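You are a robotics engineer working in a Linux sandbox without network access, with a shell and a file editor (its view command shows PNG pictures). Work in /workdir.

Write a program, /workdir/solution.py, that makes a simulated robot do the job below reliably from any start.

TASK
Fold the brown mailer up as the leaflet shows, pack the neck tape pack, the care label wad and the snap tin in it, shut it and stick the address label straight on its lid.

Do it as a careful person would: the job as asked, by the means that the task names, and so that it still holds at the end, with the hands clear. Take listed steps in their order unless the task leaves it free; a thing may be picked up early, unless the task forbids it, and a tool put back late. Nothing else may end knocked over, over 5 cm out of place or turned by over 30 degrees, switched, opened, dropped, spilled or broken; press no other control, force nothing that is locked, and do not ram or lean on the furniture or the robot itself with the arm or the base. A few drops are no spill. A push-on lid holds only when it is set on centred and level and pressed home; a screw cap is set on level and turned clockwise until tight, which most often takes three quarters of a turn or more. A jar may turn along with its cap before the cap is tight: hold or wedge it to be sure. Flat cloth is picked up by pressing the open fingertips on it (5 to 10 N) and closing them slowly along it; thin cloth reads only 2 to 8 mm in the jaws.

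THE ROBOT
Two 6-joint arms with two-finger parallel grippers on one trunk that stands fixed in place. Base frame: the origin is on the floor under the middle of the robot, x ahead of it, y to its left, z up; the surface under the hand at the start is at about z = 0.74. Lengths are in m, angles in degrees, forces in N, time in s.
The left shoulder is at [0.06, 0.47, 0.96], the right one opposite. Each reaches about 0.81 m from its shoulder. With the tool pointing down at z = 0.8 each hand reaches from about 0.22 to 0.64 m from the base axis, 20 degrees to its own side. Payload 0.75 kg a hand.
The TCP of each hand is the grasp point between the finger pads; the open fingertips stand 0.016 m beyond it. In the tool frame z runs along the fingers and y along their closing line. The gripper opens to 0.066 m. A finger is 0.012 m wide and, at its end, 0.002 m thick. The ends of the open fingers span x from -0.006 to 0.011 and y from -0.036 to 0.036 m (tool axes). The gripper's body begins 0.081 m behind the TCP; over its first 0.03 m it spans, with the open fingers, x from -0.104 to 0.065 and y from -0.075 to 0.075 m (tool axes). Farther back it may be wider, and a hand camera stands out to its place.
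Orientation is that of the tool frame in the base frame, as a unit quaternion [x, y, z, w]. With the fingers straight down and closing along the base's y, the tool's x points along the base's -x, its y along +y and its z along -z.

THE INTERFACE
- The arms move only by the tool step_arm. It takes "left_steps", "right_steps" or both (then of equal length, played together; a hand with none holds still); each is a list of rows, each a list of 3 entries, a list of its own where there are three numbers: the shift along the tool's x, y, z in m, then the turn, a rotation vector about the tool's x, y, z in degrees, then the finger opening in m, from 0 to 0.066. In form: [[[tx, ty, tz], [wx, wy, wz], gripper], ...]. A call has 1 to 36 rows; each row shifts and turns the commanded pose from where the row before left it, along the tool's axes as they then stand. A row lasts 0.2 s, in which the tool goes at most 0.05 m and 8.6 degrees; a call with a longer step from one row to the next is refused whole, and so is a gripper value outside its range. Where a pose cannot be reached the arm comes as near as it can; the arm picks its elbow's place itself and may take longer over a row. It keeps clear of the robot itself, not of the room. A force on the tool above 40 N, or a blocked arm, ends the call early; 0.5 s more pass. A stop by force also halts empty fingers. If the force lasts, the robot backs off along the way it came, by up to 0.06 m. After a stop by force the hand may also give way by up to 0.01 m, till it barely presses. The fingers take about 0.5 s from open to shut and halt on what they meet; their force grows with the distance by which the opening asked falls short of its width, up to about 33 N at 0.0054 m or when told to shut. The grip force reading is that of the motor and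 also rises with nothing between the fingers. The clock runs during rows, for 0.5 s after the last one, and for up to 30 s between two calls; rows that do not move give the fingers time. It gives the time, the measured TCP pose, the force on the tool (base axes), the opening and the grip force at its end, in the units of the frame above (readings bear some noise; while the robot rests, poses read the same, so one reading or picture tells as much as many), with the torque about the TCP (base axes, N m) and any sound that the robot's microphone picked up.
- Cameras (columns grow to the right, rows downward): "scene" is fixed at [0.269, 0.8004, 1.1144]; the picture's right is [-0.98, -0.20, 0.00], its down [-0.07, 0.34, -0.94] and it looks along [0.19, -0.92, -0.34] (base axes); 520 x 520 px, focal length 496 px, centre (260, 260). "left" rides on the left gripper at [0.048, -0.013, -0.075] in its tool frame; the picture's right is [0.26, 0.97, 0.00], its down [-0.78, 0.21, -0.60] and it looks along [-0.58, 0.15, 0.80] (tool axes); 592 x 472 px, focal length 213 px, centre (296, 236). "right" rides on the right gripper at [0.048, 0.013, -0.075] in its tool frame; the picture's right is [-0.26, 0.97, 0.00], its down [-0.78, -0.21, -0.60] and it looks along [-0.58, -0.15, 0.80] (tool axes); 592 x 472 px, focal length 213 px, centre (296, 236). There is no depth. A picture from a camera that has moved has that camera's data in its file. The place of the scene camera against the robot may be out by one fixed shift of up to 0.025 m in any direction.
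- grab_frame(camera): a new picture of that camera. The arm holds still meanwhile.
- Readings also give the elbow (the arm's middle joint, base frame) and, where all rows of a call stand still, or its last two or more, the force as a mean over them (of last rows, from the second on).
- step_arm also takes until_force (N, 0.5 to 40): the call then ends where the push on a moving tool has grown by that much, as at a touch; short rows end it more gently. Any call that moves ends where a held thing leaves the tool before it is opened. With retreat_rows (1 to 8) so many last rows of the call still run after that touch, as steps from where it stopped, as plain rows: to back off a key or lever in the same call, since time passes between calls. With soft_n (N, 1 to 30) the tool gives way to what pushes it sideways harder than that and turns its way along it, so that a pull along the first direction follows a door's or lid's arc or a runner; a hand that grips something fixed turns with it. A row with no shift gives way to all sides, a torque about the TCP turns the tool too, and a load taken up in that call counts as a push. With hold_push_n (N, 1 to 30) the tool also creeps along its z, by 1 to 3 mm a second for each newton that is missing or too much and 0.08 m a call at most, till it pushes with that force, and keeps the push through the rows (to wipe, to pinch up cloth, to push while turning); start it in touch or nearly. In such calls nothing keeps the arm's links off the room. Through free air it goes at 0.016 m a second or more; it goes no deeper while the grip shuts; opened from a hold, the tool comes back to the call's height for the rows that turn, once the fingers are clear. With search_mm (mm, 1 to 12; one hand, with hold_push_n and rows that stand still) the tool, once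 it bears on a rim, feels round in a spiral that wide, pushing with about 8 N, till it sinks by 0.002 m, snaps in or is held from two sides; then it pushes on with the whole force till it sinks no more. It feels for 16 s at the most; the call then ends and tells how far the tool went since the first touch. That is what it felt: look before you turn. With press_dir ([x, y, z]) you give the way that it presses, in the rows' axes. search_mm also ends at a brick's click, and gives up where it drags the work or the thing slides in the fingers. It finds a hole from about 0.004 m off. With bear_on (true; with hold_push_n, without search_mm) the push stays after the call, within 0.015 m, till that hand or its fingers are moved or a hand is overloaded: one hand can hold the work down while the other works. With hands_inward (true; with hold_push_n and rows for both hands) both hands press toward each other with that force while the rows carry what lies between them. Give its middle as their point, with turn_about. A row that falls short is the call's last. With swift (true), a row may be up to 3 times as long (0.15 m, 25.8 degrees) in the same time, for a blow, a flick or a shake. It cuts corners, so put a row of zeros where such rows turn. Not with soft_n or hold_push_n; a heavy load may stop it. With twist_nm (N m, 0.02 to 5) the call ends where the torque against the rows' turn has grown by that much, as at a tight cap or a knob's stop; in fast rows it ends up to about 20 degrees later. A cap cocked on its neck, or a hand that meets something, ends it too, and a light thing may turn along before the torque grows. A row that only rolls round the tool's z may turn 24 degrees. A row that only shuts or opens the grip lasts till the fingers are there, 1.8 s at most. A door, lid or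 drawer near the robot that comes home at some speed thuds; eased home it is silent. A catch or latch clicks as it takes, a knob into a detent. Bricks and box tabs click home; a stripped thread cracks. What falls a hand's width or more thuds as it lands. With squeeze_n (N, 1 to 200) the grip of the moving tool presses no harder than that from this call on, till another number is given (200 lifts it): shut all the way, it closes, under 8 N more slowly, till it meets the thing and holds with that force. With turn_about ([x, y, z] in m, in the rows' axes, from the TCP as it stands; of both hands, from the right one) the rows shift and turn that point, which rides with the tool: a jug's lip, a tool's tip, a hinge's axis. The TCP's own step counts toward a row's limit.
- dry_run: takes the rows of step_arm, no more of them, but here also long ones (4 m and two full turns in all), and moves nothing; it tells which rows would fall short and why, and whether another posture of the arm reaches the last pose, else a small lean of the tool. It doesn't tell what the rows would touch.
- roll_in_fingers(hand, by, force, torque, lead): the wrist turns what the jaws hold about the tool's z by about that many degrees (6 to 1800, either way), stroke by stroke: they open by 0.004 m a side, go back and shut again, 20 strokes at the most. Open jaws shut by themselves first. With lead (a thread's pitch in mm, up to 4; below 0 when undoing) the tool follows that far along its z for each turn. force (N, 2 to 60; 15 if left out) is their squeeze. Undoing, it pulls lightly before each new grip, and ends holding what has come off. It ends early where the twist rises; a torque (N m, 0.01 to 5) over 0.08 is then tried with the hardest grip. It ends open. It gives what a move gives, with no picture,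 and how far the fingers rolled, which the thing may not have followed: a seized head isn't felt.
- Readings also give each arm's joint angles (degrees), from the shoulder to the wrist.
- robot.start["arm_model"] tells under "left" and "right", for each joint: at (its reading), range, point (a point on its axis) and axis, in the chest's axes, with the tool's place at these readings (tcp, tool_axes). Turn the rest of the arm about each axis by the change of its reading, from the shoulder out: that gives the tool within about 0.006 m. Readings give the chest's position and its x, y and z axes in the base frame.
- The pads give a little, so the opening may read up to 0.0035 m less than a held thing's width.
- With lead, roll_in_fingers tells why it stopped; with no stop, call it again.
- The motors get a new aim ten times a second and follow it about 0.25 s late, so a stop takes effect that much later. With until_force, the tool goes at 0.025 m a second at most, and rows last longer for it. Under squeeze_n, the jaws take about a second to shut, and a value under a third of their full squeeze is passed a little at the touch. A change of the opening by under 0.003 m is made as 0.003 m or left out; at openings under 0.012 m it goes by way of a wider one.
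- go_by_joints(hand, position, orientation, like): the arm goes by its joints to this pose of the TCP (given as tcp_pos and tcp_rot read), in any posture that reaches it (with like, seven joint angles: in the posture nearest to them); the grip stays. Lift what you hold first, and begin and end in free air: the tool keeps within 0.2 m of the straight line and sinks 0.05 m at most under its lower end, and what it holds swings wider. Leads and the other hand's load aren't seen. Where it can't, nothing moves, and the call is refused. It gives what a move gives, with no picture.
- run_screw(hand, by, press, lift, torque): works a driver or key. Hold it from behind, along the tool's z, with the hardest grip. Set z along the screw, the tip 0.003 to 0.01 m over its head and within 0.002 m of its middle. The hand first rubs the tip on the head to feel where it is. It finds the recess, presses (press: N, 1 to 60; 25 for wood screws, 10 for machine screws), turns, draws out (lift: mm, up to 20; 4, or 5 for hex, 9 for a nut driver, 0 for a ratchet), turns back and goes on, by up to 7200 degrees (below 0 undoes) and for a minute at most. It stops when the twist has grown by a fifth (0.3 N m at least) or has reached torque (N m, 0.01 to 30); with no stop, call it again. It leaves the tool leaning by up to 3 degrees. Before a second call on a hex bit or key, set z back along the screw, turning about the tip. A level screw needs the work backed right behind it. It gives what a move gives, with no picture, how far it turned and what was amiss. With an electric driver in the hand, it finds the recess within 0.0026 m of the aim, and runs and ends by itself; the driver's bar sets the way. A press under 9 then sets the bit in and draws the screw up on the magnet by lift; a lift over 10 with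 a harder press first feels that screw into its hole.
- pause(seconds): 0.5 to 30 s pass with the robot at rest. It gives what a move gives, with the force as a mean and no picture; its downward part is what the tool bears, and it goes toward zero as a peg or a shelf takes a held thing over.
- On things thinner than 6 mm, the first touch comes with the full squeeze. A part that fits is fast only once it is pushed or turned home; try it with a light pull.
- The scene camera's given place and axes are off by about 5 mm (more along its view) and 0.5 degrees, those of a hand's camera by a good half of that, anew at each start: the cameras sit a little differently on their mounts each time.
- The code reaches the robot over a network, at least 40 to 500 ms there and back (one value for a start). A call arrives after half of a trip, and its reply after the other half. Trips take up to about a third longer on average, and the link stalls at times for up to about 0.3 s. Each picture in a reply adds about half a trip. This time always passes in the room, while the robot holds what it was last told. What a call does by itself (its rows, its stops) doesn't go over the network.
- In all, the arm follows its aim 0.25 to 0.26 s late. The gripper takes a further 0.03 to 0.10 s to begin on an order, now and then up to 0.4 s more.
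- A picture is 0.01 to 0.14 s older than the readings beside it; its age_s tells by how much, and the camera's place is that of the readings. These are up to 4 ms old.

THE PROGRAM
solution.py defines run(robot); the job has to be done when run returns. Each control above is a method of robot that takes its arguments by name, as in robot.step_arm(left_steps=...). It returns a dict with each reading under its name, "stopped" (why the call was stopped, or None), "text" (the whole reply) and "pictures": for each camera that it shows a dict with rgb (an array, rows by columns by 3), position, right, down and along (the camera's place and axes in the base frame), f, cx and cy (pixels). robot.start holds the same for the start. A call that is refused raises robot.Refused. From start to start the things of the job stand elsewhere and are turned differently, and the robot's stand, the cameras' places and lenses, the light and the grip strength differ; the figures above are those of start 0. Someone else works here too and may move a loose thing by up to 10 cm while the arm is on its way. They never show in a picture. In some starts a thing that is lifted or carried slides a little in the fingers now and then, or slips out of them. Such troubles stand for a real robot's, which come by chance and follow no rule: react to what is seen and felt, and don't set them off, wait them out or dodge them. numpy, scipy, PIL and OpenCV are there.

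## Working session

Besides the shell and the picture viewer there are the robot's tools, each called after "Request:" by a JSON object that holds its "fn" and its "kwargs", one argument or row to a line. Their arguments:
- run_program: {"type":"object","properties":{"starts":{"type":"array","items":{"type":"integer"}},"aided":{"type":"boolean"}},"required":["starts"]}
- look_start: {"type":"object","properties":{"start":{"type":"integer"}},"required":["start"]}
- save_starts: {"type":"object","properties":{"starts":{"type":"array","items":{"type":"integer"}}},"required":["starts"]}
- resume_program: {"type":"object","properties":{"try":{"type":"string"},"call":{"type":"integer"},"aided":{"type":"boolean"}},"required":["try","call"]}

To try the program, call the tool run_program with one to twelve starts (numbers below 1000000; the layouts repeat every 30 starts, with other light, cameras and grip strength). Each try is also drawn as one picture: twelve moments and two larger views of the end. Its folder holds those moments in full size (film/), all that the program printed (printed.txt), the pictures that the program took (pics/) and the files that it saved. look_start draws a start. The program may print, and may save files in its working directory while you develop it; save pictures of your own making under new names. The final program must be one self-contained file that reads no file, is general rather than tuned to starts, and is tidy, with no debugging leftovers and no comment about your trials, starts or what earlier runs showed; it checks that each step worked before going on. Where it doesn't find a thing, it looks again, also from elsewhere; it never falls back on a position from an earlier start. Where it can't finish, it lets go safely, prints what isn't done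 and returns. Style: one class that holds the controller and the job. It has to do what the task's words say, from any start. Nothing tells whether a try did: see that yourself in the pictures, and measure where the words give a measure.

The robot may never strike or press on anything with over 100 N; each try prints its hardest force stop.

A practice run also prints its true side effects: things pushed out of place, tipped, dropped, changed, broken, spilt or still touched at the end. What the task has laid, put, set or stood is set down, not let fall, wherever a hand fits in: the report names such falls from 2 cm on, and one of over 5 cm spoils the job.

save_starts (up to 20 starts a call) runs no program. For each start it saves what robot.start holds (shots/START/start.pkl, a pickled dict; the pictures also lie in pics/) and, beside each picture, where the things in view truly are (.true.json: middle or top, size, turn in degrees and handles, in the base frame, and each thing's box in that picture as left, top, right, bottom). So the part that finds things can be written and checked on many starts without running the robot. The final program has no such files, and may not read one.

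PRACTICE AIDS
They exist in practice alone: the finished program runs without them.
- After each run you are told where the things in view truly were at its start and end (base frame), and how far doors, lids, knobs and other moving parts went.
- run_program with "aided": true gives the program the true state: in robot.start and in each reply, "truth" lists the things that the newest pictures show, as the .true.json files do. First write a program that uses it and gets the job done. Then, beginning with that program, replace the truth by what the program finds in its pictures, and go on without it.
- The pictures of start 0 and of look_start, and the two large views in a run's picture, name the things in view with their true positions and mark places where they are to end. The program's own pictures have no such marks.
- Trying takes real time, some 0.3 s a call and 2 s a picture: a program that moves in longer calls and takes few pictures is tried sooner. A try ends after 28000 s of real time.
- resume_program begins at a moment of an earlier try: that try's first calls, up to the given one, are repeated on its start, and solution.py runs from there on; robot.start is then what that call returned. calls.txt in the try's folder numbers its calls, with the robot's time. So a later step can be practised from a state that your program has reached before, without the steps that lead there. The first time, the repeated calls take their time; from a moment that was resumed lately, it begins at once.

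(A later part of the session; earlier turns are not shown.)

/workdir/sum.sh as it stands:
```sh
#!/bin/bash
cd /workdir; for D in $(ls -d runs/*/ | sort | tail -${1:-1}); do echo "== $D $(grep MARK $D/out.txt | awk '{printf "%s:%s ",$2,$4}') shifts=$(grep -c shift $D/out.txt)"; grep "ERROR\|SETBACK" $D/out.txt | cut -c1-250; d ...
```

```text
truly, at the start (base frame, m): brown mailer middle [0.319, 0.144, 0.741], turned -128.0 degrees; neck tape pack middle [0.52, 0.379, 0.756], turned -165.0 degrees; brown mailer inside top [0.322, 0.142, 0.743], turned -128.0 degrees; care label wad middle [0.478, 0.51, 0.757], turned -158.0 degrees; snap tin middle [0.495, 0.445, 0.757], turned -162.0 degrees; address label middle [0.374, -0.208, 0.816], turned -57.0 degrees; brown mailer right back ear middle [0.317, 0.001, 0.741], turned to 0.0 degrees (shut 90.0, open 0.0); brown mailer right outer wall middle [0.243, 0.046, 0.741], turned to -0.0 degrees (shut 90.0, open 0.0); brown mailer right wall top middle [0.221, 0.018, 0.741], turned to 0.0 degrees (shut 90.0, open 0.0); brown mailer right inner wall middle [0.2, -0.009, 0.741], turned to 0.0 degrees (shut 90.0, open 0.0); brown mailer right lid wing middle [0.393, -0.046, 0.741], turned to 0.0 degrees (shut 90.0, open 0.0); brown mailer back wall middle [0.389, 0.091, 0.741], turned to -0.0 degrees (shut 90.0, open 0.0); brown mailer right front ear middle [0.18, 0.107, 0.741], turned to -0.0 degrees (shut 90.0, open 0.0); brown mailer lid middle [0.457, 0.038, 0.741], turned to -0.0 degrees (shut 90.0, open 0.0); brown mailer front wall middle [0.25, 0.198, 0.741], turned to 0.0 degrees (shut 90.0, open 0.0); label feeder middle [0.425, -0.174, 0.777], turned -57.0 degrees
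truly, at the end (base frame, m): brown mailer middle [0.319, 0.144, 0.741], turned -128.0 degrees; neck tape pack middle [0.52, 0.379, 0.756], turned -165.0 degrees; brown mailer inside top [0.322, 0.142, 0.743], turned -128.0 degrees; care label wad middle [0.478, 0.51, 0.757], turned -158.0 degrees; snap tin middle [0.495, 0.445, 0.757], turned -162.0 degrees; address label middle [0.374, -0.208, 0.816], turned -57.0 degrees; brown mailer left front ear middle [0.321, 0.288, 0.741], turned to -0.0 degrees (shut 90.0, open 0.0); pressing cloth middle [0.47, -0.409, 0.762], its own corners [[0.421, -0.491, 0.75], [0.524, -0.483, 0.748], [0.528, -0.334, 0.767], [0.391, -0.345, 0.796]], 35% lying open; brown mailer left inner wall middle [0.438, 0.298, 0.741], turned to 0.0 degrees (shut 90.0, open 0.0); brown mailer left wall top middle [0.417, 0.271, 0.741], turned to 0.0 degrees (shut 90.0, open 0.0); brown mailer left outer wall middle [0.396, 0.243, 0.741], turned to -0.0 degrees (shut 90.0, open 0.0); cloth dish middle [0.47, -0.42, 0.752], turned -90.0 degrees; label feeder middle [0.425, -0.174, 0.777], turned -57.0 degrees; trim board middle [0.5, 0.444, 0.744], turned -162.0 degrees; brown mailer front wall middle [0.25, 0.198, 0.741], turned to 0.0 degrees (shut 90.0, open 0.0); brown mailer left back ear middle [0.458, 0.182, 0.741], turned to 0.0 degrees (shut 90.0, open 0.0)
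truly, parts that move: brown mailer right back ear turns from 90 (shut) to 0 (open) degrees: 0 at the start, 0 to 0 on the way, 0 at the end; brown mailer right outer wall turns from 90 (shut) to 0 (open) degrees: -0 at the start, -0 to -0 on the way, -0 at the end; brown mailer right wall top turns from 90 (shut) to 0 (open) degrees: 0 at the start, 0 to 0 on the way, 0 at the end; brown mailer right inner wall turns from 90 (shut) to 0 (open) degrees: 0 at the start, 0 to 0 on the way, 0 at the end; brown mailer right lid wing turns from 90 (shut) to 0 (open) degrees: 0 at the start, 0 to 0 on the way, 0 at the end; brown mailer back wall turns from 90 (shut) to 0 (open) degrees: -0 at the start, -0 to -0 on the way, -0 at the end; brown mailer right front ear turns from 90 (shut) to 0 (open) degrees: -0 at the start, -0 to -0 on the way, -0 at the end; brown mailer lid turns from 90 (shut) to 0 (open) degrees: -0 at the start, -0 to -0 on the way, -0 at the end

start 74: the program ran to its end; ended at 1340 s after 659 calls; force stops 3, the hardest at 46 N; side effects: tp box lid is still touched; picture: runs/112_start74/film.png
truly, at the start (base frame, m): brown mailer middle [0.308, 0.073, 0.741], turned -100.0 degrees; neck tape pack middle [0.298, 0.396, 0.756], turned 105.0 degrees; brown mailer inside top [0.312, 0.072, 0.743], turned -100.0 degrees; care label wad middle [0.429, 0.439, 0.757], turned 112.0 degrees; snap tin middle [0.364, 0.422, 0.757], turned 108.0 degrees; address label middle [0.407, -0.193, 0.816], turned -117.0 degrees; trim board middle [0.362, 0.417, 0.744], turned 108.0 degrees; brown mailer right outer wall middle [0.286, -0.05, 0.741], turned to -0.0 degrees (shut 90.0, open 0.0); brown mailer front wall middle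 [0.221, 0.088, 0.741], turned to 0.0 degrees (shut 90.0, open 0.0); brown mailer right front ear middle [0.202, -0.025, 0.741], turned to -0.0 degrees (shut 90.0, open 0.0); brown mailer right wall top middle [0.279, -0.085, 0.741], turned to 0.0 degrees (shut 90.0, open 0.0); brown mailer back wall middle [0.394, 0.057, 0.741], turned to -0.0 degrees (shut 90.0, open 0.0); brown mailer right back ear middle [0.373, -0.056, 0.741], turned to 0.0 degrees (shut 90.0, open 0.0); brown mailer right inner wall middle [0.273, -0.118, 0.741], turned to 0.0 degrees (shut 90.0, open 0.0); brown mailer left outer wall middle [0.33, 0.196, 0.741], turned to -0.0 degrees (shut 90.0, open 0.0); brown mailer left front ear middle [0.243, 0.201, 0.741], turned to -0.0 degrees (shut 90.0, open 0.0)
truly, at the end (base frame, m): brown mailer middle [0.32, 0.069, 0.742], turned -70.0 degrees; address label middle [0.407, -0.193, 0.816], turned -117.0 degrees; brown mailer tuck flap middle [0.27, 0.051, 0.796], turned to 98.9 degrees (shut 90.0, open 0.0); brown mailer lid middle [0.321, 0.069, 0.814], turned to 79.0 degrees (shut 90.0, open 0.0); brown mailer front wall middle [0.267, 0.049, 0.773], turned to 89.9 degrees (shut 90.0, open 0.0); brown mailer right lid wing middle [0.345, -0.008, 0.791], turned to 93.8 degrees (shut 90.0, open 0.0); brown mailer right wall top middle [0.351, -0.016, 0.805], turned to 90.0 degrees (shut 90.0, open 0.0); brown mailer right inner wall middle [0.349, -0.013, 0.774], turned to 89.4 degrees (shut 90.0, open 0.0); brown mailer left lid wing middle [0.29, 0.143, 0.792], turned to 95.9 degrees (shut 90.0, open 0.0); brown mailer right outer wall middle [0.352, -0.019, 0.773], turned to 89.6 degrees (shut 90.0, open 0.0); brown mailer left wall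 top middle [0.289, 0.153, 0.805], turned to 89.2 degrees (shut 90.0, open 0.0); brown mailer back wall middle [0.373, 0.088, 0.773], turned to 90.8 degrees (shut 90.0, open 0.0); brown mailer left outer wall middle [0.288, 0.157, 0.773], turned to 89.6 degrees (shut 90.0, open 0.0); trim board middle [0.362, 0.417, 0.744], turned 108.0 degrees; label feeder middle [0.461, -0.221, 0.777], turned -117.0 degrees
truly, parts that move: brown mailer right outer wall turns from 90 (shut) to 0 (open) degrees: -0 at the start, -1.1 to 90.4 on the way, 89.6 at the end; brown mailer front wall turns from 90 (shut) to 0 (open) degrees: 0 at the start, 0 to 158.5 on the way, 89.9 at the end; brown mailer right front ear turns from 90 (shut) to 0 (open) degrees: -0 at the start, -62.2 to 144.7 on the way, 89.5 at the end; brown mailer right wall top turns from 90 (shut) to 0 (open) degrees: 0 at the start, 0 to 99 on the way, 90 at the end; brown mailer back wall turns from 90 (shut) to 0 (open) degrees: -0 at the start, -0 to 163.2 on the way, 90.8 at the end; brown mailer right back ear turns from 90 (shut) to 0 (open) degrees: 0 at the start, -44.1 to 145 on the way, 89.5 at the end; brown mailer right inner wall turns from 90 (shut) to 0 (open) degrees: 0 at the start, -0.1 to 115 on the way, 89.4 at the end; brown mailer left outer wall turns from 90 (shut) to 0 (open) degrees: -0 at the start, -1.4 to 90.4 on the way, 89.6 at the end

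start 76: the program ran to its end; ended at 1330 s after 682 calls; force stops 1, the hardest at 40 N; side effects: none; picture: runs/112_start76/film.png
truly, at the start (base frame, m): brown mailer middle [0.312, -0.06, 0.741], turned -80.0 degrees; neck tape pack middle [0.472, 0.239, 0.756], turned -117.0 degrees; brown mailer inside top [0.316, -0.059, 0.743], turned -80.0 degrees; care label wad middle [0.346, 0.296, 0.757], turned -110.0 degrees; snap tin middle [0.405, 0.264, 0.757], turned -114.0 degrees; address label middle [0.39, -0.349, 0.816], turned -82.0 degrees; trim board middle [0.41, 0.267, 0.744], turned -114.0 degrees; brown mailer right outer wall middle [0.333, -0.183, 0.741], turned to -0.0 degrees (shut 90.0, open 0.0); brown mailer right back ear middle [0.417, -0.159, 0.741], turned to 0.0 degrees (shut 90.0, open 0.0); brown mailer back wall middle [0.399, -0.045, 0.741], turned to -0.0 degrees (shut 90.0, open 0.0); brown mailer right wall top middle [0.339, -0.217, 0.741], turned to 0.0 degrees (shut 90.0, open 0.0); brown mailer left lid wing middle [0.467, 0.073, 0.741], turned to 0.0 degrees (shut 90.0, open 0.0); brown mailer right front ear middle [0.246, -0.187, 0.741], turned to -0.0 degrees (shut 90.0, open 0.0); brown mailer front wall middle [0.226, -0.074, 0.741], turned to 0.0 degrees (shut 90.0, open 0.0); brown mailer left inner wall middle [0.28, 0.132, 0.741], turned to 0.0 degrees (shut 90.0, open 0.0); brown mailer left back ear middle [0.379, 0.068, 0.741], turned to 0.0 degrees (shut 90.0, open 0.0)
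truly, at the end (base frame, m): address label middle [0.372, 0.053, 0.804], turned -80.0 degrees; brown mailer right wall top middle [0.389, -0.037, 0.805], turned to 88.8 degrees (shut 90.0, open 0.0); brown mailer left wall top middle [0.354, 0.14, 0.805], turned to 88.2 degrees (shut 90.0, open 0.0); brown mailer right outer wall middle [0.39, -0.04, 0.773], turned to 89.6 degrees (shut 90.0, open 0.0); brown mailer left outer wall middle [0.354, 0.143, 0.773], turned to 89.6 degrees (shut 90.0, open 0.0); brown mailer right lid wing middle [0.388, -0.027, 0.779], turned to 94.1 degrees (shut 90.0, open 0.0); brown mailer right inner wall middle [0.388, -0.033, 0.774], turned to 90.6 degrees (shut 90.0, open 0.0); brown mailer left inner wall middle [0.355, 0.136, 0.774], turned to 91.1 degrees (shut 90.0, open 0.0); trim board middle [0.41, 0.267, 0.744], turned -114.0 degrees; brown mailer lid middle [0.372, 0.052, 0.802], turned to 91.4 degrees (shut 90.0, open 0.0); brown mailer front wall middle [0.316, 0.041, 0.773], turned to 89.4 degrees (shut 90.0, open 0.0); brown mailer tuck flap middle [0.319, 0.041, 0.772], turned to 88.2 degrees (shut 90.0, open 0.0); label feeder middle [0.45, -0.34, 0.777], turned -82.0 degrees; brown mailer back wall middle [0.427, 0.062, 0.773], turned to 91.0 degrees (shut 90.0, open 0.0); mailer leaflet middle [0.743, 0.057, 0.873], turned -82.0 degrees
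truly, parts that move: brown mailer right outer wall turns from 90 (shut) to 0 (open) degrees: -0 at the start, -1.7 to 90.3 on the way, 89.6 at the end; brown mailer right back ear turns from 90 (shut) to 0 (open) degrees: 0 at the start, -42.9 to 145.3 on the way, 89.5 at the end; brown mailer back wall turns from 90 (shut) to 0 (open) degrees: -0 at the start, -0 to 163.1 on the way, 91 at the end; brown mailer right wall top turns from 90 (shut) to 0 (open) degrees: 0 at the start, -0.7 to 98.2 on the way, 88.8 at the end; brown mailer left lid wing turns from 90 (shut) to 0 (open) degrees: 0 at the start, 0 to 158.9 on the way, 94.5 at the end; brown mailer right front ear turns from 90 (shut) to 0 (open) degrees: -0 at the start, -44.5 to 143.7 on the way, 89.5 at the end; brown mailer front wall turns from 90 (shut) to 0 (open) degrees: 0 at the start, 0 to 152.4 on the way, 89.4 at the end; brown mailer left inner wall turns from 90 (shut) to 0 (open) degrees: 0 at the start, -0.4 to 116.1 on the way, 91.1 at the end

start 77: the program ran to its end; ended at 1553 s after 711 calls; force stops 0; side effects: none; picture: runs/112_start77/film.png
truly, at the start (base frame, m): brown mailer middle [0.351, 0.128, 0.741], turned -71.0 degrees; neck tape pack middle [0.351, 0.501, 0.756], turned 11.0 degrees; brown mailer inside top [0.355, 0.13, 0.743], turned -71.0 degrees; care label wad middle [0.383, 0.367, 0.757], turned 18.0 degrees; snap tin middle [0.371, 0.433, 0.757], turned 14.0 degrees; address label middle [0.364, -0.214, 0.816], turned -67.0 degrees; trim board middle [0.367, 0.435, 0.744], turned 14.0 degrees; brown mailer right front ear middle [0.307, -0.009, 0.741], turned to -0.0 degrees (shut 90.0, open 0.0); brown mailer right outer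 wall middle [0.392, 0.01, 0.741], turned to -0.0 degrees (shut 90.0, open 0.0); brown mailer left inner wall middle [0.287, 0.311, 0.741], turned to 0.0 degrees (shut 90.0, open 0.0); brown mailer front wall middle [0.268, 0.099, 0.741], turned to 0.0 degrees (shut 90.0, open 0.0); brown mailer right wall top middle [0.404, -0.023, 0.741], turned to 0.0 degrees (shut 90.0, open 0.0); brown mailer right inner wall middle [0.415, -0.055, 0.741], turned to 0.0 degrees (shut 90.0, open 0.0); brown mailer left wall top middle [0.298, 0.279, 0.741], turned to 0.0 degrees (shut 90.0, open 0.0); brown mailer left back ear middle [0.395, 0.265, 0.741], turned to 0.0 degrees (shut 90.0, open 0.0); label feeder middle [0.42, -0.191, 0.777], turned -67.0 degrees
truly, at the end (base frame, m): address label middle [0.398, 0.097, 0.804], turned -81.0 degrees; brown mailer left wall top middle [0.379, 0.188, 0.805], turned to 87.9 degrees (shut 90.0, open 0.0); brown mailer right wall top middle [0.411, 0.011, 0.804], turned to 93.9 degrees (shut 90.0, open 0.0); label feeder middle [0.42, -0.191, 0.777], turned -68.0 degrees; brown mailer left outer wall middle [0.378, 0.191, 0.773], turned to 89.6 degrees (shut 90.0, open 0.0); brown mailer right outer wall middle [0.412, 0.007, 0.773], turned to 89.6 degrees (shut 90.0, open 0.0); brown mailer left inner wall middle [0.38, 0.184, 0.774], turned to 91.4 degrees (shut 90.0, open 0.0); brown mailer left lid wing middle [0.382, 0.178, 0.779], turned to 95.4 degrees (shut 90.0, open 0.0); brown mailer right lid wing middle [0.41, 0.021, 0.779], turned to 95.6 degrees (shut 90.0, open 0.0); brown mailer right inner wall middle [0.41, 0.014, 0.773], turned to 85.4 degrees (shut 90.0, open 0.0); trim board middle [0.367, 0.435, 0.744],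 turned 14.0 degrees; brown mailer lid middle [0.395, 0.099, 0.802], turned to 91.3 degrees (shut 90.0, open 0.0); brown mailer front wall middle [0.339, 0.089, 0.773], turned to 89.3 degrees (shut 90.0, open 0.0); brown mailer tuck flap middle [0.342, 0.09, 0.772], turned to 88.3 degrees (shut 90.0, open 0.0); brown mailer back wall middle [0.45, 0.109, 0.773], turned to 91.1 degrees (shut 90.0, open 0.0); pressing cloth middle [0.47, -0.409, 0.762], its own corners [[0.421, -0.491, 0.75], [0.524, -0.483, 0.748], [0.528, -0.334, 0.767], [0.392, -0.345, 0.796]], 35% lying open
truly, parts that move: brown mailer right front ear turns from 90 (shut) to 0 (open) degrees: -0 at the start, -63.9 to 141.8 on the way, 89.5 at the end; brown mailer right outer wall turns from 90 (shut) to 0 (open) degrees: -0 at the start, -2.7 to 90.3 on the way, 89.6 at the end; brown mailer left inner wall turns from 90 (shut) to 0 (open) degrees: 0 at the start, -0.1 to 111.8 on the way, 91.4 at the end; brown mailer front wall turns from 90 (shut) to 0 (open) degrees: 0 at the start, 0 to 158 on the way, 89.3 at the end; brown mailer right wall top turns from 90 (shut) to 0 (open) degrees: 0 at the start, -1.4 to 98.1 on the way, 93.9 at the end; brown mailer right inner wall turns from 90 (shut) to 0 (open) degrees: 0 at the start, 0 to 111.6 on the way, 85.4 at the end; brown mailer left wall top turns from 90 (shut) to 0 (open) degrees: 0 at the start, -0.5 to 97.5 on the way, 87.9 at the end; brown mailer left back ear turns from 90 (shut) to 0 (open) degrees: 0 at the start, -78.8 to 146.7 on the way, 89.5 at the end
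```

```bash
cd /workdir; ./sum.sh 12 | sed -E 's/cal:.*shifts/shifts/' | cut -c1-260; echo; cat runs/112_start72/out.txt | cut -c1-250; tail -8 runs/112_start72/trace.txt; echo; grep -n "STOP" runs/112_*/out.txt | cut -c1-200
```

```text
== runs/112_start60/ shifts=4
== runs/112_start61/ shifts=7
== runs/112_start63/ shifts=8
== runs/112_start64/ shifts=3
== runs/112_start65/ shifts=3
== runs/112_start67/ shifts=3
== runs/112_start69/ shifts=5
    SETBACK the lid did not stay shut
    SETBACK the lid did not stay shut
    SETBACK the lid did not stay shut
ERROR Setback('the lid did not stay shut') run:2135 > nextstep:2131 > go:2114 > persist:1942 > shut_with_room_to_label:1984 > shut:1964 > check:1175
== runs/112_start70/ shifts=5
== runs/112_start72/  shifts=0
ERROR TypeError("unsupported operand type(s) for *: 'NoneType' and 'float'") run:2135 > nextstep:2131 > go:2114 > find_everything:1945 > survey:1100 > round:3710 > _wrapfunc:54 > _wrapit:46
== runs/112_start74/ shifts=7
    SETBACK the lid did not stay shut
    SETBACK the lid did not stay shut
    SETBACK the lid did not stay shut
ERROR Setback('the right hand missed the front wall') run:2135 > nextstep:2131 > go:2114 > persist:1942 > shut_with_room_to_label:1983 > make_room:1926 > shift:1192 > draw_by_wall:1222 > pinch:1181 > check:1175
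== runs/112_start76/ shifts=5
== runs/112_start77/ shifts=8

ERROR TypeError("unsupported operand type(s) for *: 'NoneType' and 'float'") run:2135 > nextstep:2131 > go:2114 > find_everything:1945 > survey:1100 > round:3710 > _wrapfunc:54 > _wrapit:46
11 t19 sight_blank>travel lx11 [38.4 41.1 69.8] F[-7  9  1] g0.0 
13 t21 sight_blank>travel lx9 [ 19.6 100.5  99. ] F[ 2  0 -5] g0.0 
15 t29 sight_blank>travel lx36 [ 1.5 63.  81.1] F[-9 10  1] g0.0 
16 t31 sight_blank>travel lx5 [-0.2 60.2 79.6] F[-5  5  2] g0.0 
18 t32 survey>sight_blank lx3 [ -0.5  58.4 179.3] F[-3  5 -5] g0.0 
19 t37 retire>travel lx23 [ -44.6 -243.8  238.1] F[ 6 -4  2] g65.7 
20 t38 survey>sight_blank rx2 [180.1 443.6 189.2] F[1 1 3] g65.7 
21 t40 retire>travel rx3 [180.7 441.9 238.9] F[ 1 -1 -4] g65.7 

runs/112_start69/out.txt:132:  STOP 369 step_arm stopped in row 2 (right hand): the held thing left the tool; the commanded pose is now the measured one
runs/112_start74/out.txt:56:  STOP 150 step_arm stopped in row 5 (left hand): the force on the tool passed its limit at 40 N (the readings are from after the 
runs/112_start74/out.txt:58:  STOP 151 step_arm stopped in row 7 (left hand): the force on the tool passed its limit at 40 N (the readings are from after the 
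runs/112_start74/out.txt:261:  STOP 659 step_arm stopped in row 2 (right hand): the force on the tool passed its limit at 46 N (the readings are from after the
runs/112_start76/out.txt:203:  STOP 574 step_arm stopped in row 1 (left hand): the force on the tool passed its limit at 40 N (the readings are from after the 
```

```bash
cd /workdir && for s in 69 74; do echo "== $s"; sed -n '/MARK right/,$p' runs/112_start$s/out.txt | sed -E 's/lfe=.*ri=[0-9?]+ //' | grep -v "    aim\|\] find" | cut -c1-190 | head -90; done
```

```text
== 69
MARK right call 396 t 926.5
    STAGE 'fold_lid_flaps', 'left') [311.  -17.   -3.8] ('right room', 12)
    wall right 8.4
[405] see box [0.309, -0.02, 0.742] -4 t0 F=89 B=89 L=-29 lw=13 | l[-19.8 193.1 171.2] F[-2  1  0] r[-24.5 -86.7  40.7] F[ 3  4 14]
      fit 0.71 [309.9 -20.8  -4.4] {'lid': -28.3, 'left wing': 14.5}
    pinch tuck 1.9
[409] tuck l[ 70.4  56.7 166. ] F[-1  0  5] r[-25.2 -87.1  40.6] F[ 2  1 12]
[414] see box [0.308, -0.021, 0.742] -4 t0 F=89 B=89 L=-29 T=62? lw=13 | l[-19.3 188.4 171.3] F[ 7 -3 -2] r[-24.6 -87.3  40.5] F[ 2  1 12]
      fit 0.84 [309.4 -20.7  -4.6] {'lid': -30.1, 'tuck': 64.0, 'left wing': 15.2}
    pinch wing 1.9
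[418] left wing l[ 57.1  70.5 142.3] F[-6 10  1] r[-24.4 -87.9  40.4] F[ 1 -1 13]
[423] pushed l[ 84.5  67.9 127.2] F[-6  6  4] r[-25.1 -88.1  40.2] F[ 0 -1 13]
    crimp 0.0166 0.016590344664205618
[425] crimped l[ 88.5  46.5 125.1] F[-4  3  4] r[-25.1 -88.   40.6] F[ 1  0 12]
[434] see box [0.309, -0.022, 0.741] -4 t0 F=90? B=90? L=-31? T=62? lw=96 | l[-19.8 190.8 169.1] F[ 5 -3 -2] r[ -20.9 -191.3  170.5] F[6 4 0]
      fit 0.94 [310.3 -21.3  -4.2] {'lid': -28.9, 'tuck': 61.5, 'left wing': 93.9}
MARK lwing call 434 t 1029.6
    STAGE 'fold_lid_flaps', 'right') [310.3 -21.3  -4.2] ('right room', 9)
    wall left 8.4
[443] see box [0.309, -0.025, 0.741] -4 t0 F=90 B=90 L=-31 T=62? lw=95 | l[-26.   88.3  42.6] F[-2  0 12] r[ -20.3 -191.5  172. ] F[-2  0  1]
      fit 1.07 [312.  -20.3  -3.9] {'lid': -29.2, 'right wing': 1.1}
    pinch wing 1.9
[447] right wing l[-25.2  88.9  42.7] F[ 0 -1 12] r[ 55.  -69.9 139.5] F[-5 -8  2]
[452] pushed l[-25.4  88.9  42.7] F[ 0  0 12] r[ 84.  -67.6 126.2] F[-6 -5  4]
    crimp 0.017 0.016590344664205618
[454] crimped l[-25.1  89.3  42.5] F[ 0  0 14] r[ 88.6 -47.9 123.2] F[-3 -2  3]
[463] see box [0.309, -0.025, 0.741] -4 t0 F=90? B=90? L=-31? T=62? lw=95 rw=94 | l[-19.5 191.9 170. ] F[ 3 -2 -3] r[ -18.7 -189.6  171.8] F[ 7  3 -1]
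      fit 1.09 [310.8 -21.1  -3.8] {'lid': -29.4, 'tuck': 60.9, 'right wing': 89.6}
MARK wings call 463 t 1105.2
    STAGE 'pack') [310.8 -21.1  -3.8] ('left ease', 15)
    held neck tape pack 17 34.8
[479] down l[  7.8 -47.   13. ] F[-4  9  3] r[ -21.6 -191.5  171.1] F[ 1  2 -1]
[485] see box [0.311, -0.024, 0.741] -4 t0 F=90 B=90? L=-31 T=62 lw=95 rw=94 | l[-26.3  23.2 132.2] F[ 0  0 -5] r[ -22.2 -192.2  171.3] F[ 2  1 -1]
      fit 1.09 [313.2 -20.8  -4.3] {}
    in box neck tape pack [  2.4 -47. ] -1
    held care label wad 17 27.400000000000002
[504] down l[ 7.  50.1 13.6] F[ 0 -2  2] r[ -22.6 -192.2  172.4] F[0 0 1]
[510] see box [0.311, -0.025, 0.741] -4 t0 F=90 B=90 L=-31 T=62 lw=95 rw=94? | l[-25.1  25.4 130.9] F[ 4 -9 -2] r[ -23.1 -191.3  172.5] F[ 0  1 -1]
      fit 1.14 [313.3 -21.7  -4.2] {}
    in box care label wad [ 2.7 52. ] 0
    held snap tin 17 41.8
[527] down l[ 7.7  2.9 10.1] F[-4  7  6] r[ -23.3 -191.5  172.6] F[1 0 0]
[533] see box [0.311, -0.025, 0.741] -4 t0 F=90 B=90 L=-31 T=62 lw=95 rw=94? | l[-23.6  25.3 131.3] F[  4 -11  -2] r[ -23.  -191.3  172.9] F[0 0 0]
      fit 1.09 [313.4 -21.6  -4.2] {}
    in box snap tin [1.6 2.5] -6
[538] see box [0.311, -0.025, 0.741] -4 t0 F=90? B=90? L=-31? T=62? lw=95 rw=94 | l[-19.1 191.1 170.5] F[ 6 -5 -2] r[ -20.7 -189.6  172.9] F[-3 -3  0]
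      fit 1.02 [312.4 -23.6  -3.9] {}
MARK packed call 538 t 1241.3
    shift [312.4 -23.6  -3.9] [340.  40.   5.] bow [0. 0. 0.]
    pinch front wall 2.4
[550] see box [0.339, 0.039, 0.741] 4 t0 F=90? B=90? L=-30? T=62? lw=95 rw=94 | l[-22.8 190.9 170. ] F[ 6 -3 -1] r[ -19.9 -192.1  168.6] F[2 0 4]
      fit 0.93 [340.6  40.1   4.7] {}
    STAGE 'shut_and_label') [340.6  40.1   4.7] ('left ease', 17)
[561] drawn l[  0.8  35.3 124.9] F[ 8 -8  0] r[ 10.  -93.2  64.1] F[-1  0 17]
[562] over l[  9.2  34.8 183.9] F[-7  8 -2] r[ 10.  -93.3  64.1] F[-1  0 17]
[563] shutting l[-22.   34.  116.6] F[1 0 6] r[  9.8 -93.2  64.1] F[ 0 -1 17]
[564] shutting l[-17.5  34.4  99.1] F[  4 -10   0] r[  4.4 -99.3  48. ] F[1 1 2]
[565] shutting l[-22.1  37.6  77.5] F[ 1 -2  4] r[  4.1 -99.7  47.5] F[1 1 2]
[566] shutting l[-38.7  35.2  69.6] F[-4  7  2] r[   3.7 -100.1   47. ] F[2 0 2]
[567] shutting l[-39.8  35.   70.1] F[ 1 -3 22] r[   3.5 -100.4   46.2] F[0 0 2]
[575] see box [0.351, 0.041, 0.741] 4 t0 F=91? B=91? L=50? T=49? lw=95 rw=94 | l[-35.4 189.  170.1] F[ 6 -2 -1] r[ -28.6 -191.5  168.9] F[ 7  4 -2]
      fit 0.79 [352.1  41.2   3.9] {'lid': 52.4, 'tuck': 94.8, 'left wing': 84.6, 'right wing': 88.8}
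    SETBACK the lid did not stay shut
[583] see box [0.351, 0.041, 0.741] 4 t0 F=91? B=91? L=50? T=49? lw=95 rw=94 | l[-19.1 187.9 171. ] F[-6  2  0] r[ -17.4 -190.8  170.6] F[-6 -3  0]
      fit 0.79 [352.2  41.3   3.8] {'lid': 52.6, 'tuck': 47.0}
    STAGE 'shut_and_label') [352.2  41.3   3.8] ('left ease', 20)
[591] drawn l[ -1.9  33.3 125. ] F[ 1 -2 -3] r[ 11.4 -92.   64.4] F[ 4  0 18]
[592] over l[ 11.4  35.4 192.7] F[-8  9 -2] r[ 11.4 -92.2  64.4] F[ 2  0 17]
[593] shutting l[-22.2  36.2 113.8] F[1 0 5] r[ 11.2 -92.4  64.6] F[ 3  1 17]
[594] shutting l[-16.   37.6  95. ] F[ 3 -7 -1] r[  5.2 -98.9  47.4] F[1 1 1]
[595] shutting l[-23.1  37.5  77.1] F[ 0 -2  4] r[  4.5 -99.2  46.4] F[1 1 2]
[596] shutting l[-39.1  35.2  69.9] F[-4  8  2] r[  4.4 -99.3  46.2] F[1 0 4]
[597] shutting l[-40.   35.4  70. ] F[-4  1 20] r[  3.9 -99.   46.1] F[-1  0  6]
[605] see box [0.368, 0.043, 0.741] 0 t0 F=91? B=91? L=52? T=49? lw=95 rw=94 | l[-47.6 186.4 170.8] F[ 6 -2 -2] r[ -23.1 -191.9  171.3] F[ 6  5 -2]
      fit 1.03 [369.1  43.4   0.3] {'lid': 54.0, 'tuck': 99.8, 'left wing': 87.5, 'right wing': 90.5}
    SETBACK the lid did not stay shut
[613] see box [0.368, 0.043, 0.741] 0 t0 F=91? B=91? L=52? T=49? lw=95 rw=94 | l[-20.7 184.5 169.9] F[-6  1  0] r[ -21.9 -194.1  170.3] F[ 3  1 -2]
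      fit 1.1 [369.6  47.1   0.5] {'lid': 55.7, 'tuck': 43.4}
    STAGE 'shut_and_label') [369.6  47.1   0.5] ('right ease', 19)
[624] drawn l[ -1.7  32.5 124.2] F[-2  3 -3] r[ 11.2 -90.6  67.2] F[ 0  2 17]
[625] over l[ 11.4  33.  192.7] F[-9  8 -3] r[ 11.2 -90.7  67. ] F[ 2  2 16]
[626] shutting l[-20.4  35.2 113.9] F[ 1 -1  4] r[ 11.2 -90.7  67. ] F[ 0  2 17]
[627] shutting l[-17.5  37.   96.8] F[ 2 -6 -1] r[ 11.8 -91.4  67. ] F[ 1  1 17]
[628] shutting l[-23.   36.1  78.2] F[-4  2  8] r[ 11.9 -91.5  66.9] F[ 1  1 17]
[629] shutting l[-38.4  35.3  68.8] F[-5  8  2] r[ 11.8 -91.5  67. ] F[ 0  0 17]
[630] shutting l[-39.   35.7  69.8] F[-4  5 21] r[ 11.9 -91.6  66.9] F[ 1  1 16]
[638] see box [0.378, 0.042, 0.741] -6 t0 F=91? B=91? L=53? T=49? lw=95 rw=94 | l[-46.9 185.3 171.2] F[ 6 -2 -2] r[ -10.1 -190.4  172.8] F[ 6  4 -2]
      fit 0.99 [379.   46.6  -5.1] {'lid': 55.7, 'tuck': 47.3, 'left wing': 84.7, 'right wing': 90.3}
    SETBACK the lid did not stay shut
[646] see box [0.378, 0.042, 0.741] -6 t0 F=91? B=91? L=53? T=49? lw=95 rw=94 | l[-19.8 189.3 169.7] F[-6  2  1] r[ -20.3 -190.1  169.8] F[ 6  4 -1]
== 74
MARK right call 407 t 843.5
    STAGE 'fold_lid_flaps', 'left') [313.7 -25.9  -7.2] ('right room', 12)
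    wall right 8.5
[416] see box [0.311, -0.026, 0.742] -8 t0 F=90 B=90 L=-30 lw=14 | l[-22.7 190.  169.6] F[ 4 -3 -2] r[-24.7 -89.4  41.2] F[ 1  0 10]
      fit 0.85 [314.  -26.5  -7.6] {'lid': -28.6, 'left wing': 15.8}
    pinch tuck 1.8
[420] tuck l[ 68.3  55.3 164.4] F[0 2 3] r[-24.8 -90.2  41.2] F[ 1  0 10]
[425] see box [0.312, -0.027, 0.741] -8 t0 F=90 B=89 L=-30 T=63? lw=14 | l[-22.5 189.4 169.2] F[ 7 -4 -3] r[-24.5 -89.   41.4] F[ 1  0 10]
      fit 1.0 [314.3 -27.6  -8.1] {'lid': -31.6, 'tuck': 65.5, 'left wing': 16.3}
    pinch wing 1.8
[429] left wing l[ 57.9  67.4 141.1] F[-6 10  0] r[-23.5 -90.   41. ] F[ 2  0 10]
[434] pushed l[ 86.   67.5 128.7] F[-7  6  4] r[-24.5 -89.1  41.4] F[ 0  0 10]
    crimp 0.0169 0.016590344664205618
[436] crimped l[ 89.7  44.6 126. ] F[-3  4  3] r[-24.7 -89.9  41.1] F[ 0 -1 11]
[445] see box [0.313, -0.024, 0.741] -8 t0 F=90? B=90? L=-32? T=63? lw=95 | l[-18.3 187.8 169.9] F[ 5 -4 -2] r[ -21.7 -189.7  172.3] F[5 4 0]
      fit 1.14 [314.4 -25.3  -7.5] {'lid': -32.0, 'tuck': 65.7, 'left wing': 95.2}
MARK lwing call 445 t 941.3
    STAGE 'fold_lid_flaps', 'right') [314.4 -25.3  -7.5] ('right room', 9)
    wall left 8.5
[454] see box [0.312, -0.024, 0.741] -8 t0 F=90 B=90 L=-32 T=63? lw=95 | l[-24.9  91.1  41.2] F[ 1  1 10] r[ -19.1 -187.2  173. ] F[-2  0  0]
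      fit 1.15 [313.4 -25.7  -7.2] {'lid': -32.7, 'right wing': 3.2}
    pinch wing 2.0
[458] right wing l[-24.7  90.9  41.2] F[ 1  0 12] r[ 58.2 -70.4 145.1] F[-7 -8  5]
[463] pushed l[-25.2  90.4  41.2] F[ 1  1 13] r[ 86.2 -66.5 126.3] F[-7 -6  2]
    crimp 0.0165 0.016590344664205618
[465] crimped l[-25.2  90.5  41.2] F[ 1  0 12] r[ 89.3 -45.5 125.1] F[-3 -2  3]
[474] see box [0.314, -0.029, 0.741] -8 t0 F=90? B=90? L=-31? T=62? lw=95 rw=94 | l[-25.7 192.6 171.6] F[ 6 -4 -3] r[ -21.7 -185.8  170. ] F[ 7  3 -2]
      fit 1.21 [316.1 -29.9  -7.8] {'lid': -31.0, 'tuck': 65.8, 'right wing': 88.9}
MARK wings call 474 t 1010.9
    STAGE 'pack') [316.1 -29.9  -7.8] ('left ease', 14)
    held neck tape pack 17 34.7
[493] down l[  5.7 -44.9  16.2] F[-5 11  8] r[ -18.6 -192.   169.9] F[2 1 0]
[499] see box [0.315, -0.03, 0.741] -8 t0 F=90 B=90 L=-31 T=62 lw=95 rw=94? | l[-26.7  24.  129.7] F[ 1  0 -5] r[ -18.  -192.3  170.3] F[1 0 0]
      fit 1.19 [317.1 -29.9  -8.2] {}
    in box neck tape pack [  3.8 -45.5] 0
    held care label wad 17 27.3
[517] down l[ 2.5 49.7 12.4] F[-2 -2  8] r[ -18.2 -192.1  171.1] F[0 0 0]
[523] see box [0.315, -0.031, 0.741] -8 t0 F=90 B=90 L=-31 T=62 lw=95 rw=94? | l[-25.5  26.3 129.8] F[  4 -11  -1] r[ -18.4 -191.7  171.1] F[0 0 0]
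      fit 1.1 [317.3 -30.3  -8.2] {}
    in box care label wad [-0.2 50.9] 0
    held snap tin 17 41.9
[538] down l[6.6 4.7 9.2] F[-4  9  4] r[ -18.2 -191.8  171.5] F[0 0 0]
[544] see box [0.315, -0.031, 0.741] -8 t0 F=90 B=90 L=-31 T=62 lw=95 rw=94? | l[-25.   26.2 129.7] F[  3 -11  -1] r[ -18.8 -190.7  171.5] F[0 0 0]
      fit 1.1 [316.7 -31.2  -7.9] {}
    in box snap tin [6.3 5.4] 5
[549] see box [0.315, -0.031, 0.741] -8 t0 F=90? B=90? L=-31? T=62? lw=95 rw=94 | l[-19.4 190.  171.5] F[ 6 -5 -3] r[ -20.3 -191.1  170.5] F[ 5  3 -1]
      fit 1.24 [316.9 -31.1  -7.8] {}
MARK packed call 549 t 1141.0
    shift [316.9 -31.1  -7.8] [350.  60.   5.] bow [ 0. -0.  0.]
    pinch front wall 2.4
[561] see box [0.349, 0.059, 0.741] 3 t0 F=91? B=90? L=-30? T=62? lw=95 rw=94 | l[-26.4 192.  169.2] F[ 7 -2 -2] r[ -15.6 -188.7  172.1] F[2 0 4]
      fit 1.18 [349.7  58.9   3.8] {}
    STAGE 'shut_and_label') [349.7  58.9   3.8] ('left ease', 17)
[569] drawn l[  2.5  35.1 126. ] F[ 8 -7  0] r[ 11.3 -90.6  66.7] F[ 3  3 17]
[570] over l[  8.8  34.9 178.6] F[-7  7 -2] r[ 11.2 -90.7  66.7] F[ 2  2 17]
[571] shutting l[-21.7  33.7 120.9] F[ 5 -6  1] r[ 11.2 -90.5  66.7] F[ 2  4 16]
[572] shutting l[-17.9  34.5  99.7] F[ 1 -8  2] r[ 11.2 -90.5  66.7] F[ 2  4 16]
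[573] shutting l[-22.9  34.4  81.7] F[-2  0  8] r[ 11.2 -90.5  66.7] F[ 1  3 16]
[574] shutting l[-36.   36.2  73.7] F[-2  7  6] r[ 11.1 -90.5  66.7] F[ 1  3 16]
[575] shutting l[-37.   35.6  77.1] F[-6 13 28] r[ 11.6 -90.9  66.7] F[ 3  4 15]
[583] see box [0.347, 0.056, 0.741] 4 t0 F=90? B=91? L=78? T=100? lw=95 rw=94 | l[-14.9 191.5 171.6] F[ 6 -2 -2] r[ -18.4 -187.4  170.3] F[ 6  5 -2]
      fit 1.08 [347.6  56.3   4.1] {'lid': 79.9, 'tuck': 94.5, 'left wing': 88.6, 'right wing': 88.7}
    SETBACK the lid did not stay shut
[591] see box [0.347, 0.056, 0.741] 4 t0 F=90? B=91? L=78? T=100? lw=95 rw=94 | l[-19.7 188.5 172.2] F[ 8 -2 -2] r[ -20.6 -189.3  170.7] F[ 6  6 -2]
      fit 1.16 [347.8  56.3   4.2] {'lid': 79.9, 'tuck': 95.0}
    STAGE 'shut_and_label') [347.8  56.3   4.2] ('left ease', 19)
[602] drawn l[ -1.8  32.8 123.6] F[ 1 -2 -4] r[ 11.6 -91.5  66.9] F[ 2  4 16]
[603] over l[  6.6  35.  161.2] F[ 0 -1  2] r[ 11.3 -91.8  66.6] F[ 2  3 16]
[604] shutting l[-20.1  33.5 116.5] F[ 7 -8 -2] r[ 11.2 -91.6  66.7] F[ 1  4 17]
[605] shutting l[-16.   37.4  95. ] F[ 6 -7 -2] r[ 11.3 -91.5  67.1] F[ 2  3 16]
[606] shutting l[-17.6  35.8  94.4] F[-4  8 30] r[ 11.3 -91.8  66.5] F[ 3  4 14]
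[607] shutting l[-26.5  31.2  89.5] F[ 2  8 19] r[ 10.5 -91.1  67. ] F[ 2  5 15]
[608] shutting l[-26.5  31.9  85. ] F[10  0 28] r[ 10.4 -91.1  67. ] F[ 2  6 15]
[616] see box [0.331, 0.054, 0.741] 12 t0 F=90? B=91? L=78? T=100? lw=96 rw=94 | l[ 22.  190.2 167.6] F[ 6 -2 -2] r[ -30.  -187.4  169.7] F[ 6  4 -2]
      fit 0.96 [331.   53.8  11.6] {'lid': 71.8, 'tuck': 94.4, 'left wing': 90.1, 'right wing': 90.0}
    SETBACK the lid did not stay shut
[624] see box [0.331, 0.054, 0.741] 12 t0 F=90? B=91? L=78? T=100? lw=96 rw=94 | l[-19.2 189.1 170.6] F[ 6 -3 -1] r[ -21.2 -189.1  171.3] F[-7 -3  0]
      fit 1.15 [331.   53.5  12.2] {'lid': 79.9, 'tuck': 94.8}
    STAGE 'shut_and_label') [331.   53.5  12.2] ('left ease', 11)
[633] drawn l[ -2.6  32.8 122.9] F[ 0 -1 -4] r[ 11.3 -90.6  66.8] F[ 0  3 18]
[634] over l[  6.2  36.6 163. ] F[1 0 2] r[ 11.2 -90.6  66.8] F[ 2  4 16]
[635] shutting l[-20.2  33.8 119.8] F[ 7 -8 -1] r[ 11.2 -90.6  66.8] F[ 0  3 18]
[636] shutting l[-12.9  38.   94. ] F[ 3 -6  1] r[ 11.  -90.6  66.8] F[ 1  3 17]
[637] shutting l[-13.9  34.3  94.4] F[-4 10 24] r[ 11.2 -90.8  66.6] F[ 1  4 16]
[638] shutting l[-26.   29.9  88.7] F[ 2 11 21] r[  9.4 -89.5  66.6] F[ 1  4 16]
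[639] shutting l[-25.7  29.8  84.2] F[ 9  3 34] r[  9.4 -89.5  66.6] F[ 0  4 17]
[647] see box [0.315, 0.049, 0.741] 20 t0 F=90? B=91? L=78? T=100? lw=95 rw=94 | l[ 23.3 186.6 174.3] F[ 4 -4 -1] r[ -28.8 -185.1  168.4] F[ 7  5 -2]
      fit 0.97 [314.7  47.9  20.1] {'lid': 69.9, 'tuck': 94.8, 'left wing': 90.4, 'right wing': 90.0}
    SETBACK the lid did not stay shut
[655] see box [0.315, 0.049, 0.741] 20 t0 F=90? B=91? L=78? T=100? lw=95 rw=94 | l[-18.6 189.2 170.6] F[ 5 -6 -4] r[ -21.6 -190.1  169.3] F[-8 -2 -1]
```

```bash
cd /workdir; ls; wc -l src/*.py; cat go.sh final.sh sum.sh pic.sh; cat e72.py
```

```text
brief.sh
calt.py
dbg
dense.py
design.py
dev.py
e29.py
e32.py
e33.py
e34.py
e35.py
e36.py
e37.py
e38.py
e39.py
e40.py
e41.py
e42.py
e43.py
e44.py
e45.py
e46.py
e47.py
e48.py
e49.py
e50.py
e60.py
e61.py
e62.py
e63.py
e70.py
e71.py
e72.py
e_go.py
ed.py
final.py
final.sh
flip_sim.py
go.sh
lab_reach.py
lab_reach2.py
last.sh
lay.py
mk.sh
mock.py
mont.py
moves.pkl
mv.py
off.py
old
out.txt
p1.py
p2.py
p3.py
p4.py
p5.py
p6.py
p7.py
p8.py
p9.py
pic.sh
pics
plan.py
plan_extra.py
reh.py
runs
seq.py
sh.py
shots
sim_place.py
sk.py
solution.py
src
src_bak_105
src_bak_106
src_bak_108
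srch.py
start0
sum.sh
t1.py
t17.py
t2.py
t3.py
t4.py
t5.py
trace.txt
truth.py
views.pkl
vt.py
vt1.py
vt2.py
vt3.py
vt4.py
walls.py
wrap.py
   213 src/a_head.py
   255 src/b1_arm.py
   156 src/b2_room.py
   327 src/c_see.py
   117 src/c_things.py
    66 src/d_job.py
   469 src/e_fold.py
   103 src/f_lid.py
    97 src/g_pack.py
   101 src/h_label.py
   116 src/i_job.py
  2020 total
#!/bin/bash
# go.sh [n [extra.py]] : builds solution.py that goes on for n steps from wherever it is resumed
cd /workdir; (cat seq.py $2; echo "def run(robot): nextstep(robot,${1:-99})") > e_go.py; ./mk.sh e_go.py
#!/bin/bash
# builds the finished program
cd /workdir; python3 - <<'Q'
import glob,re,ast
src=''.join(open(f).read() for f in sorted(glob.glob('src/*.py')))
src=''.join(l for l in src.splitlines(True) if not l.rstrip().endswith('#D'))
src=re.sub(r'\n\n\n(    [#@d])',r'\n\n\1',src)
src=re.sub(r'([^\n])\n(    # -----)',r'\1\n\n\2',src)
src=src.rstrip()+'\n\n\ndef run(robot):\n    MailerJob(robot).work()\n'
tree=ast.parse(src); open('final.py','w').write(src)
names=[n.name for n in ast.walk(tree) if isinstance(n,(ast.FunctionDef,ast.ClassDef))]+[t.id for n in tree.body if isinstance(n,ast.Assign) for x in n.targets for t in ast.walk(x) if isinstance(t,ast.Name)]+[a.asname or a.name for n in tree.body if isinstance(n,(ast.Import,ast.ImportFrom)) for a in n.names]
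print('unused:',[n for n in names if len(re.findall(r'\b'+n+r'\b',src))<2])
meths={n.name for c in tree.body if isinstance(c,ast.ClassDef) for n in c.body if isinstance(n,ast.FunctionDef)}
stored={n.attr for n in ast.walk(tree) if isinstance(n,ast.Attribute) and isinstance(n.ctx,ast.Store)}
print('undefined:',{n.attr for n in ast.walk(tree) if isinstance(n,ast.Attribute) and isinstance(n.value,ast.Name) and n.value.id=='self'}-meths-stored)
print(len(src.splitlines()),'lines, longest',max(map(len,src.splitlines())),'>130:',sum(len(l)>130 for l in src.splitlines()))
Q
python3 -m pyflakes final.py 2>/dev/null
#!/bin/bash
cd /workdir; for D in $(ls -d runs/*/ | sort | tail -${1:-1}); do echo "== $D $(grep MARK $D/out.txt | awk '{printf "%s:%s ",$2,$4}') shifts=$(grep -c shift $D/out.txt)"; grep "ERROR\|SETBACK" $D/out.txt | cut -c1-250; done
#!/bin/bash
# pic.sh TRY first last [cols scale]
cd /workdir; python3 - "$@" <<'P'
import sys,glob
from mont import mont
a=sys.argv[1:]; F=sorted(glob.glob(f'runs/{a[0]}/s[0-9]*.png') or glob.glob(f'runs/{a[0]}*/s[0-9]*.png'))
if ',' in a[1]: F=[F[int(i)-1] for i in a[1].split(',') if i]
else:
    i,j=int(a[1]),int(a[2]); F=F[i:] if i<0 else F[i-1:j]
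mont(F,'dbg/a.png',int(a[3]) if len(a)>3 else 4,float(a[4]) if len(a)>4 else 0.7,rot=False)
P
def _nosnap(s,tag,*cams):
    if s.rehearsal is None: say(f'[{s.spy.n}]',tag,' '.join(f"{h[0]}{s.to_box(s.tip(h)[0])*1000} F{np.round(s.force(h)).astype(int)}" for h in HANDS if s.tip(h)[0][2]<0.96))
Dev.snap=_nosnap
```

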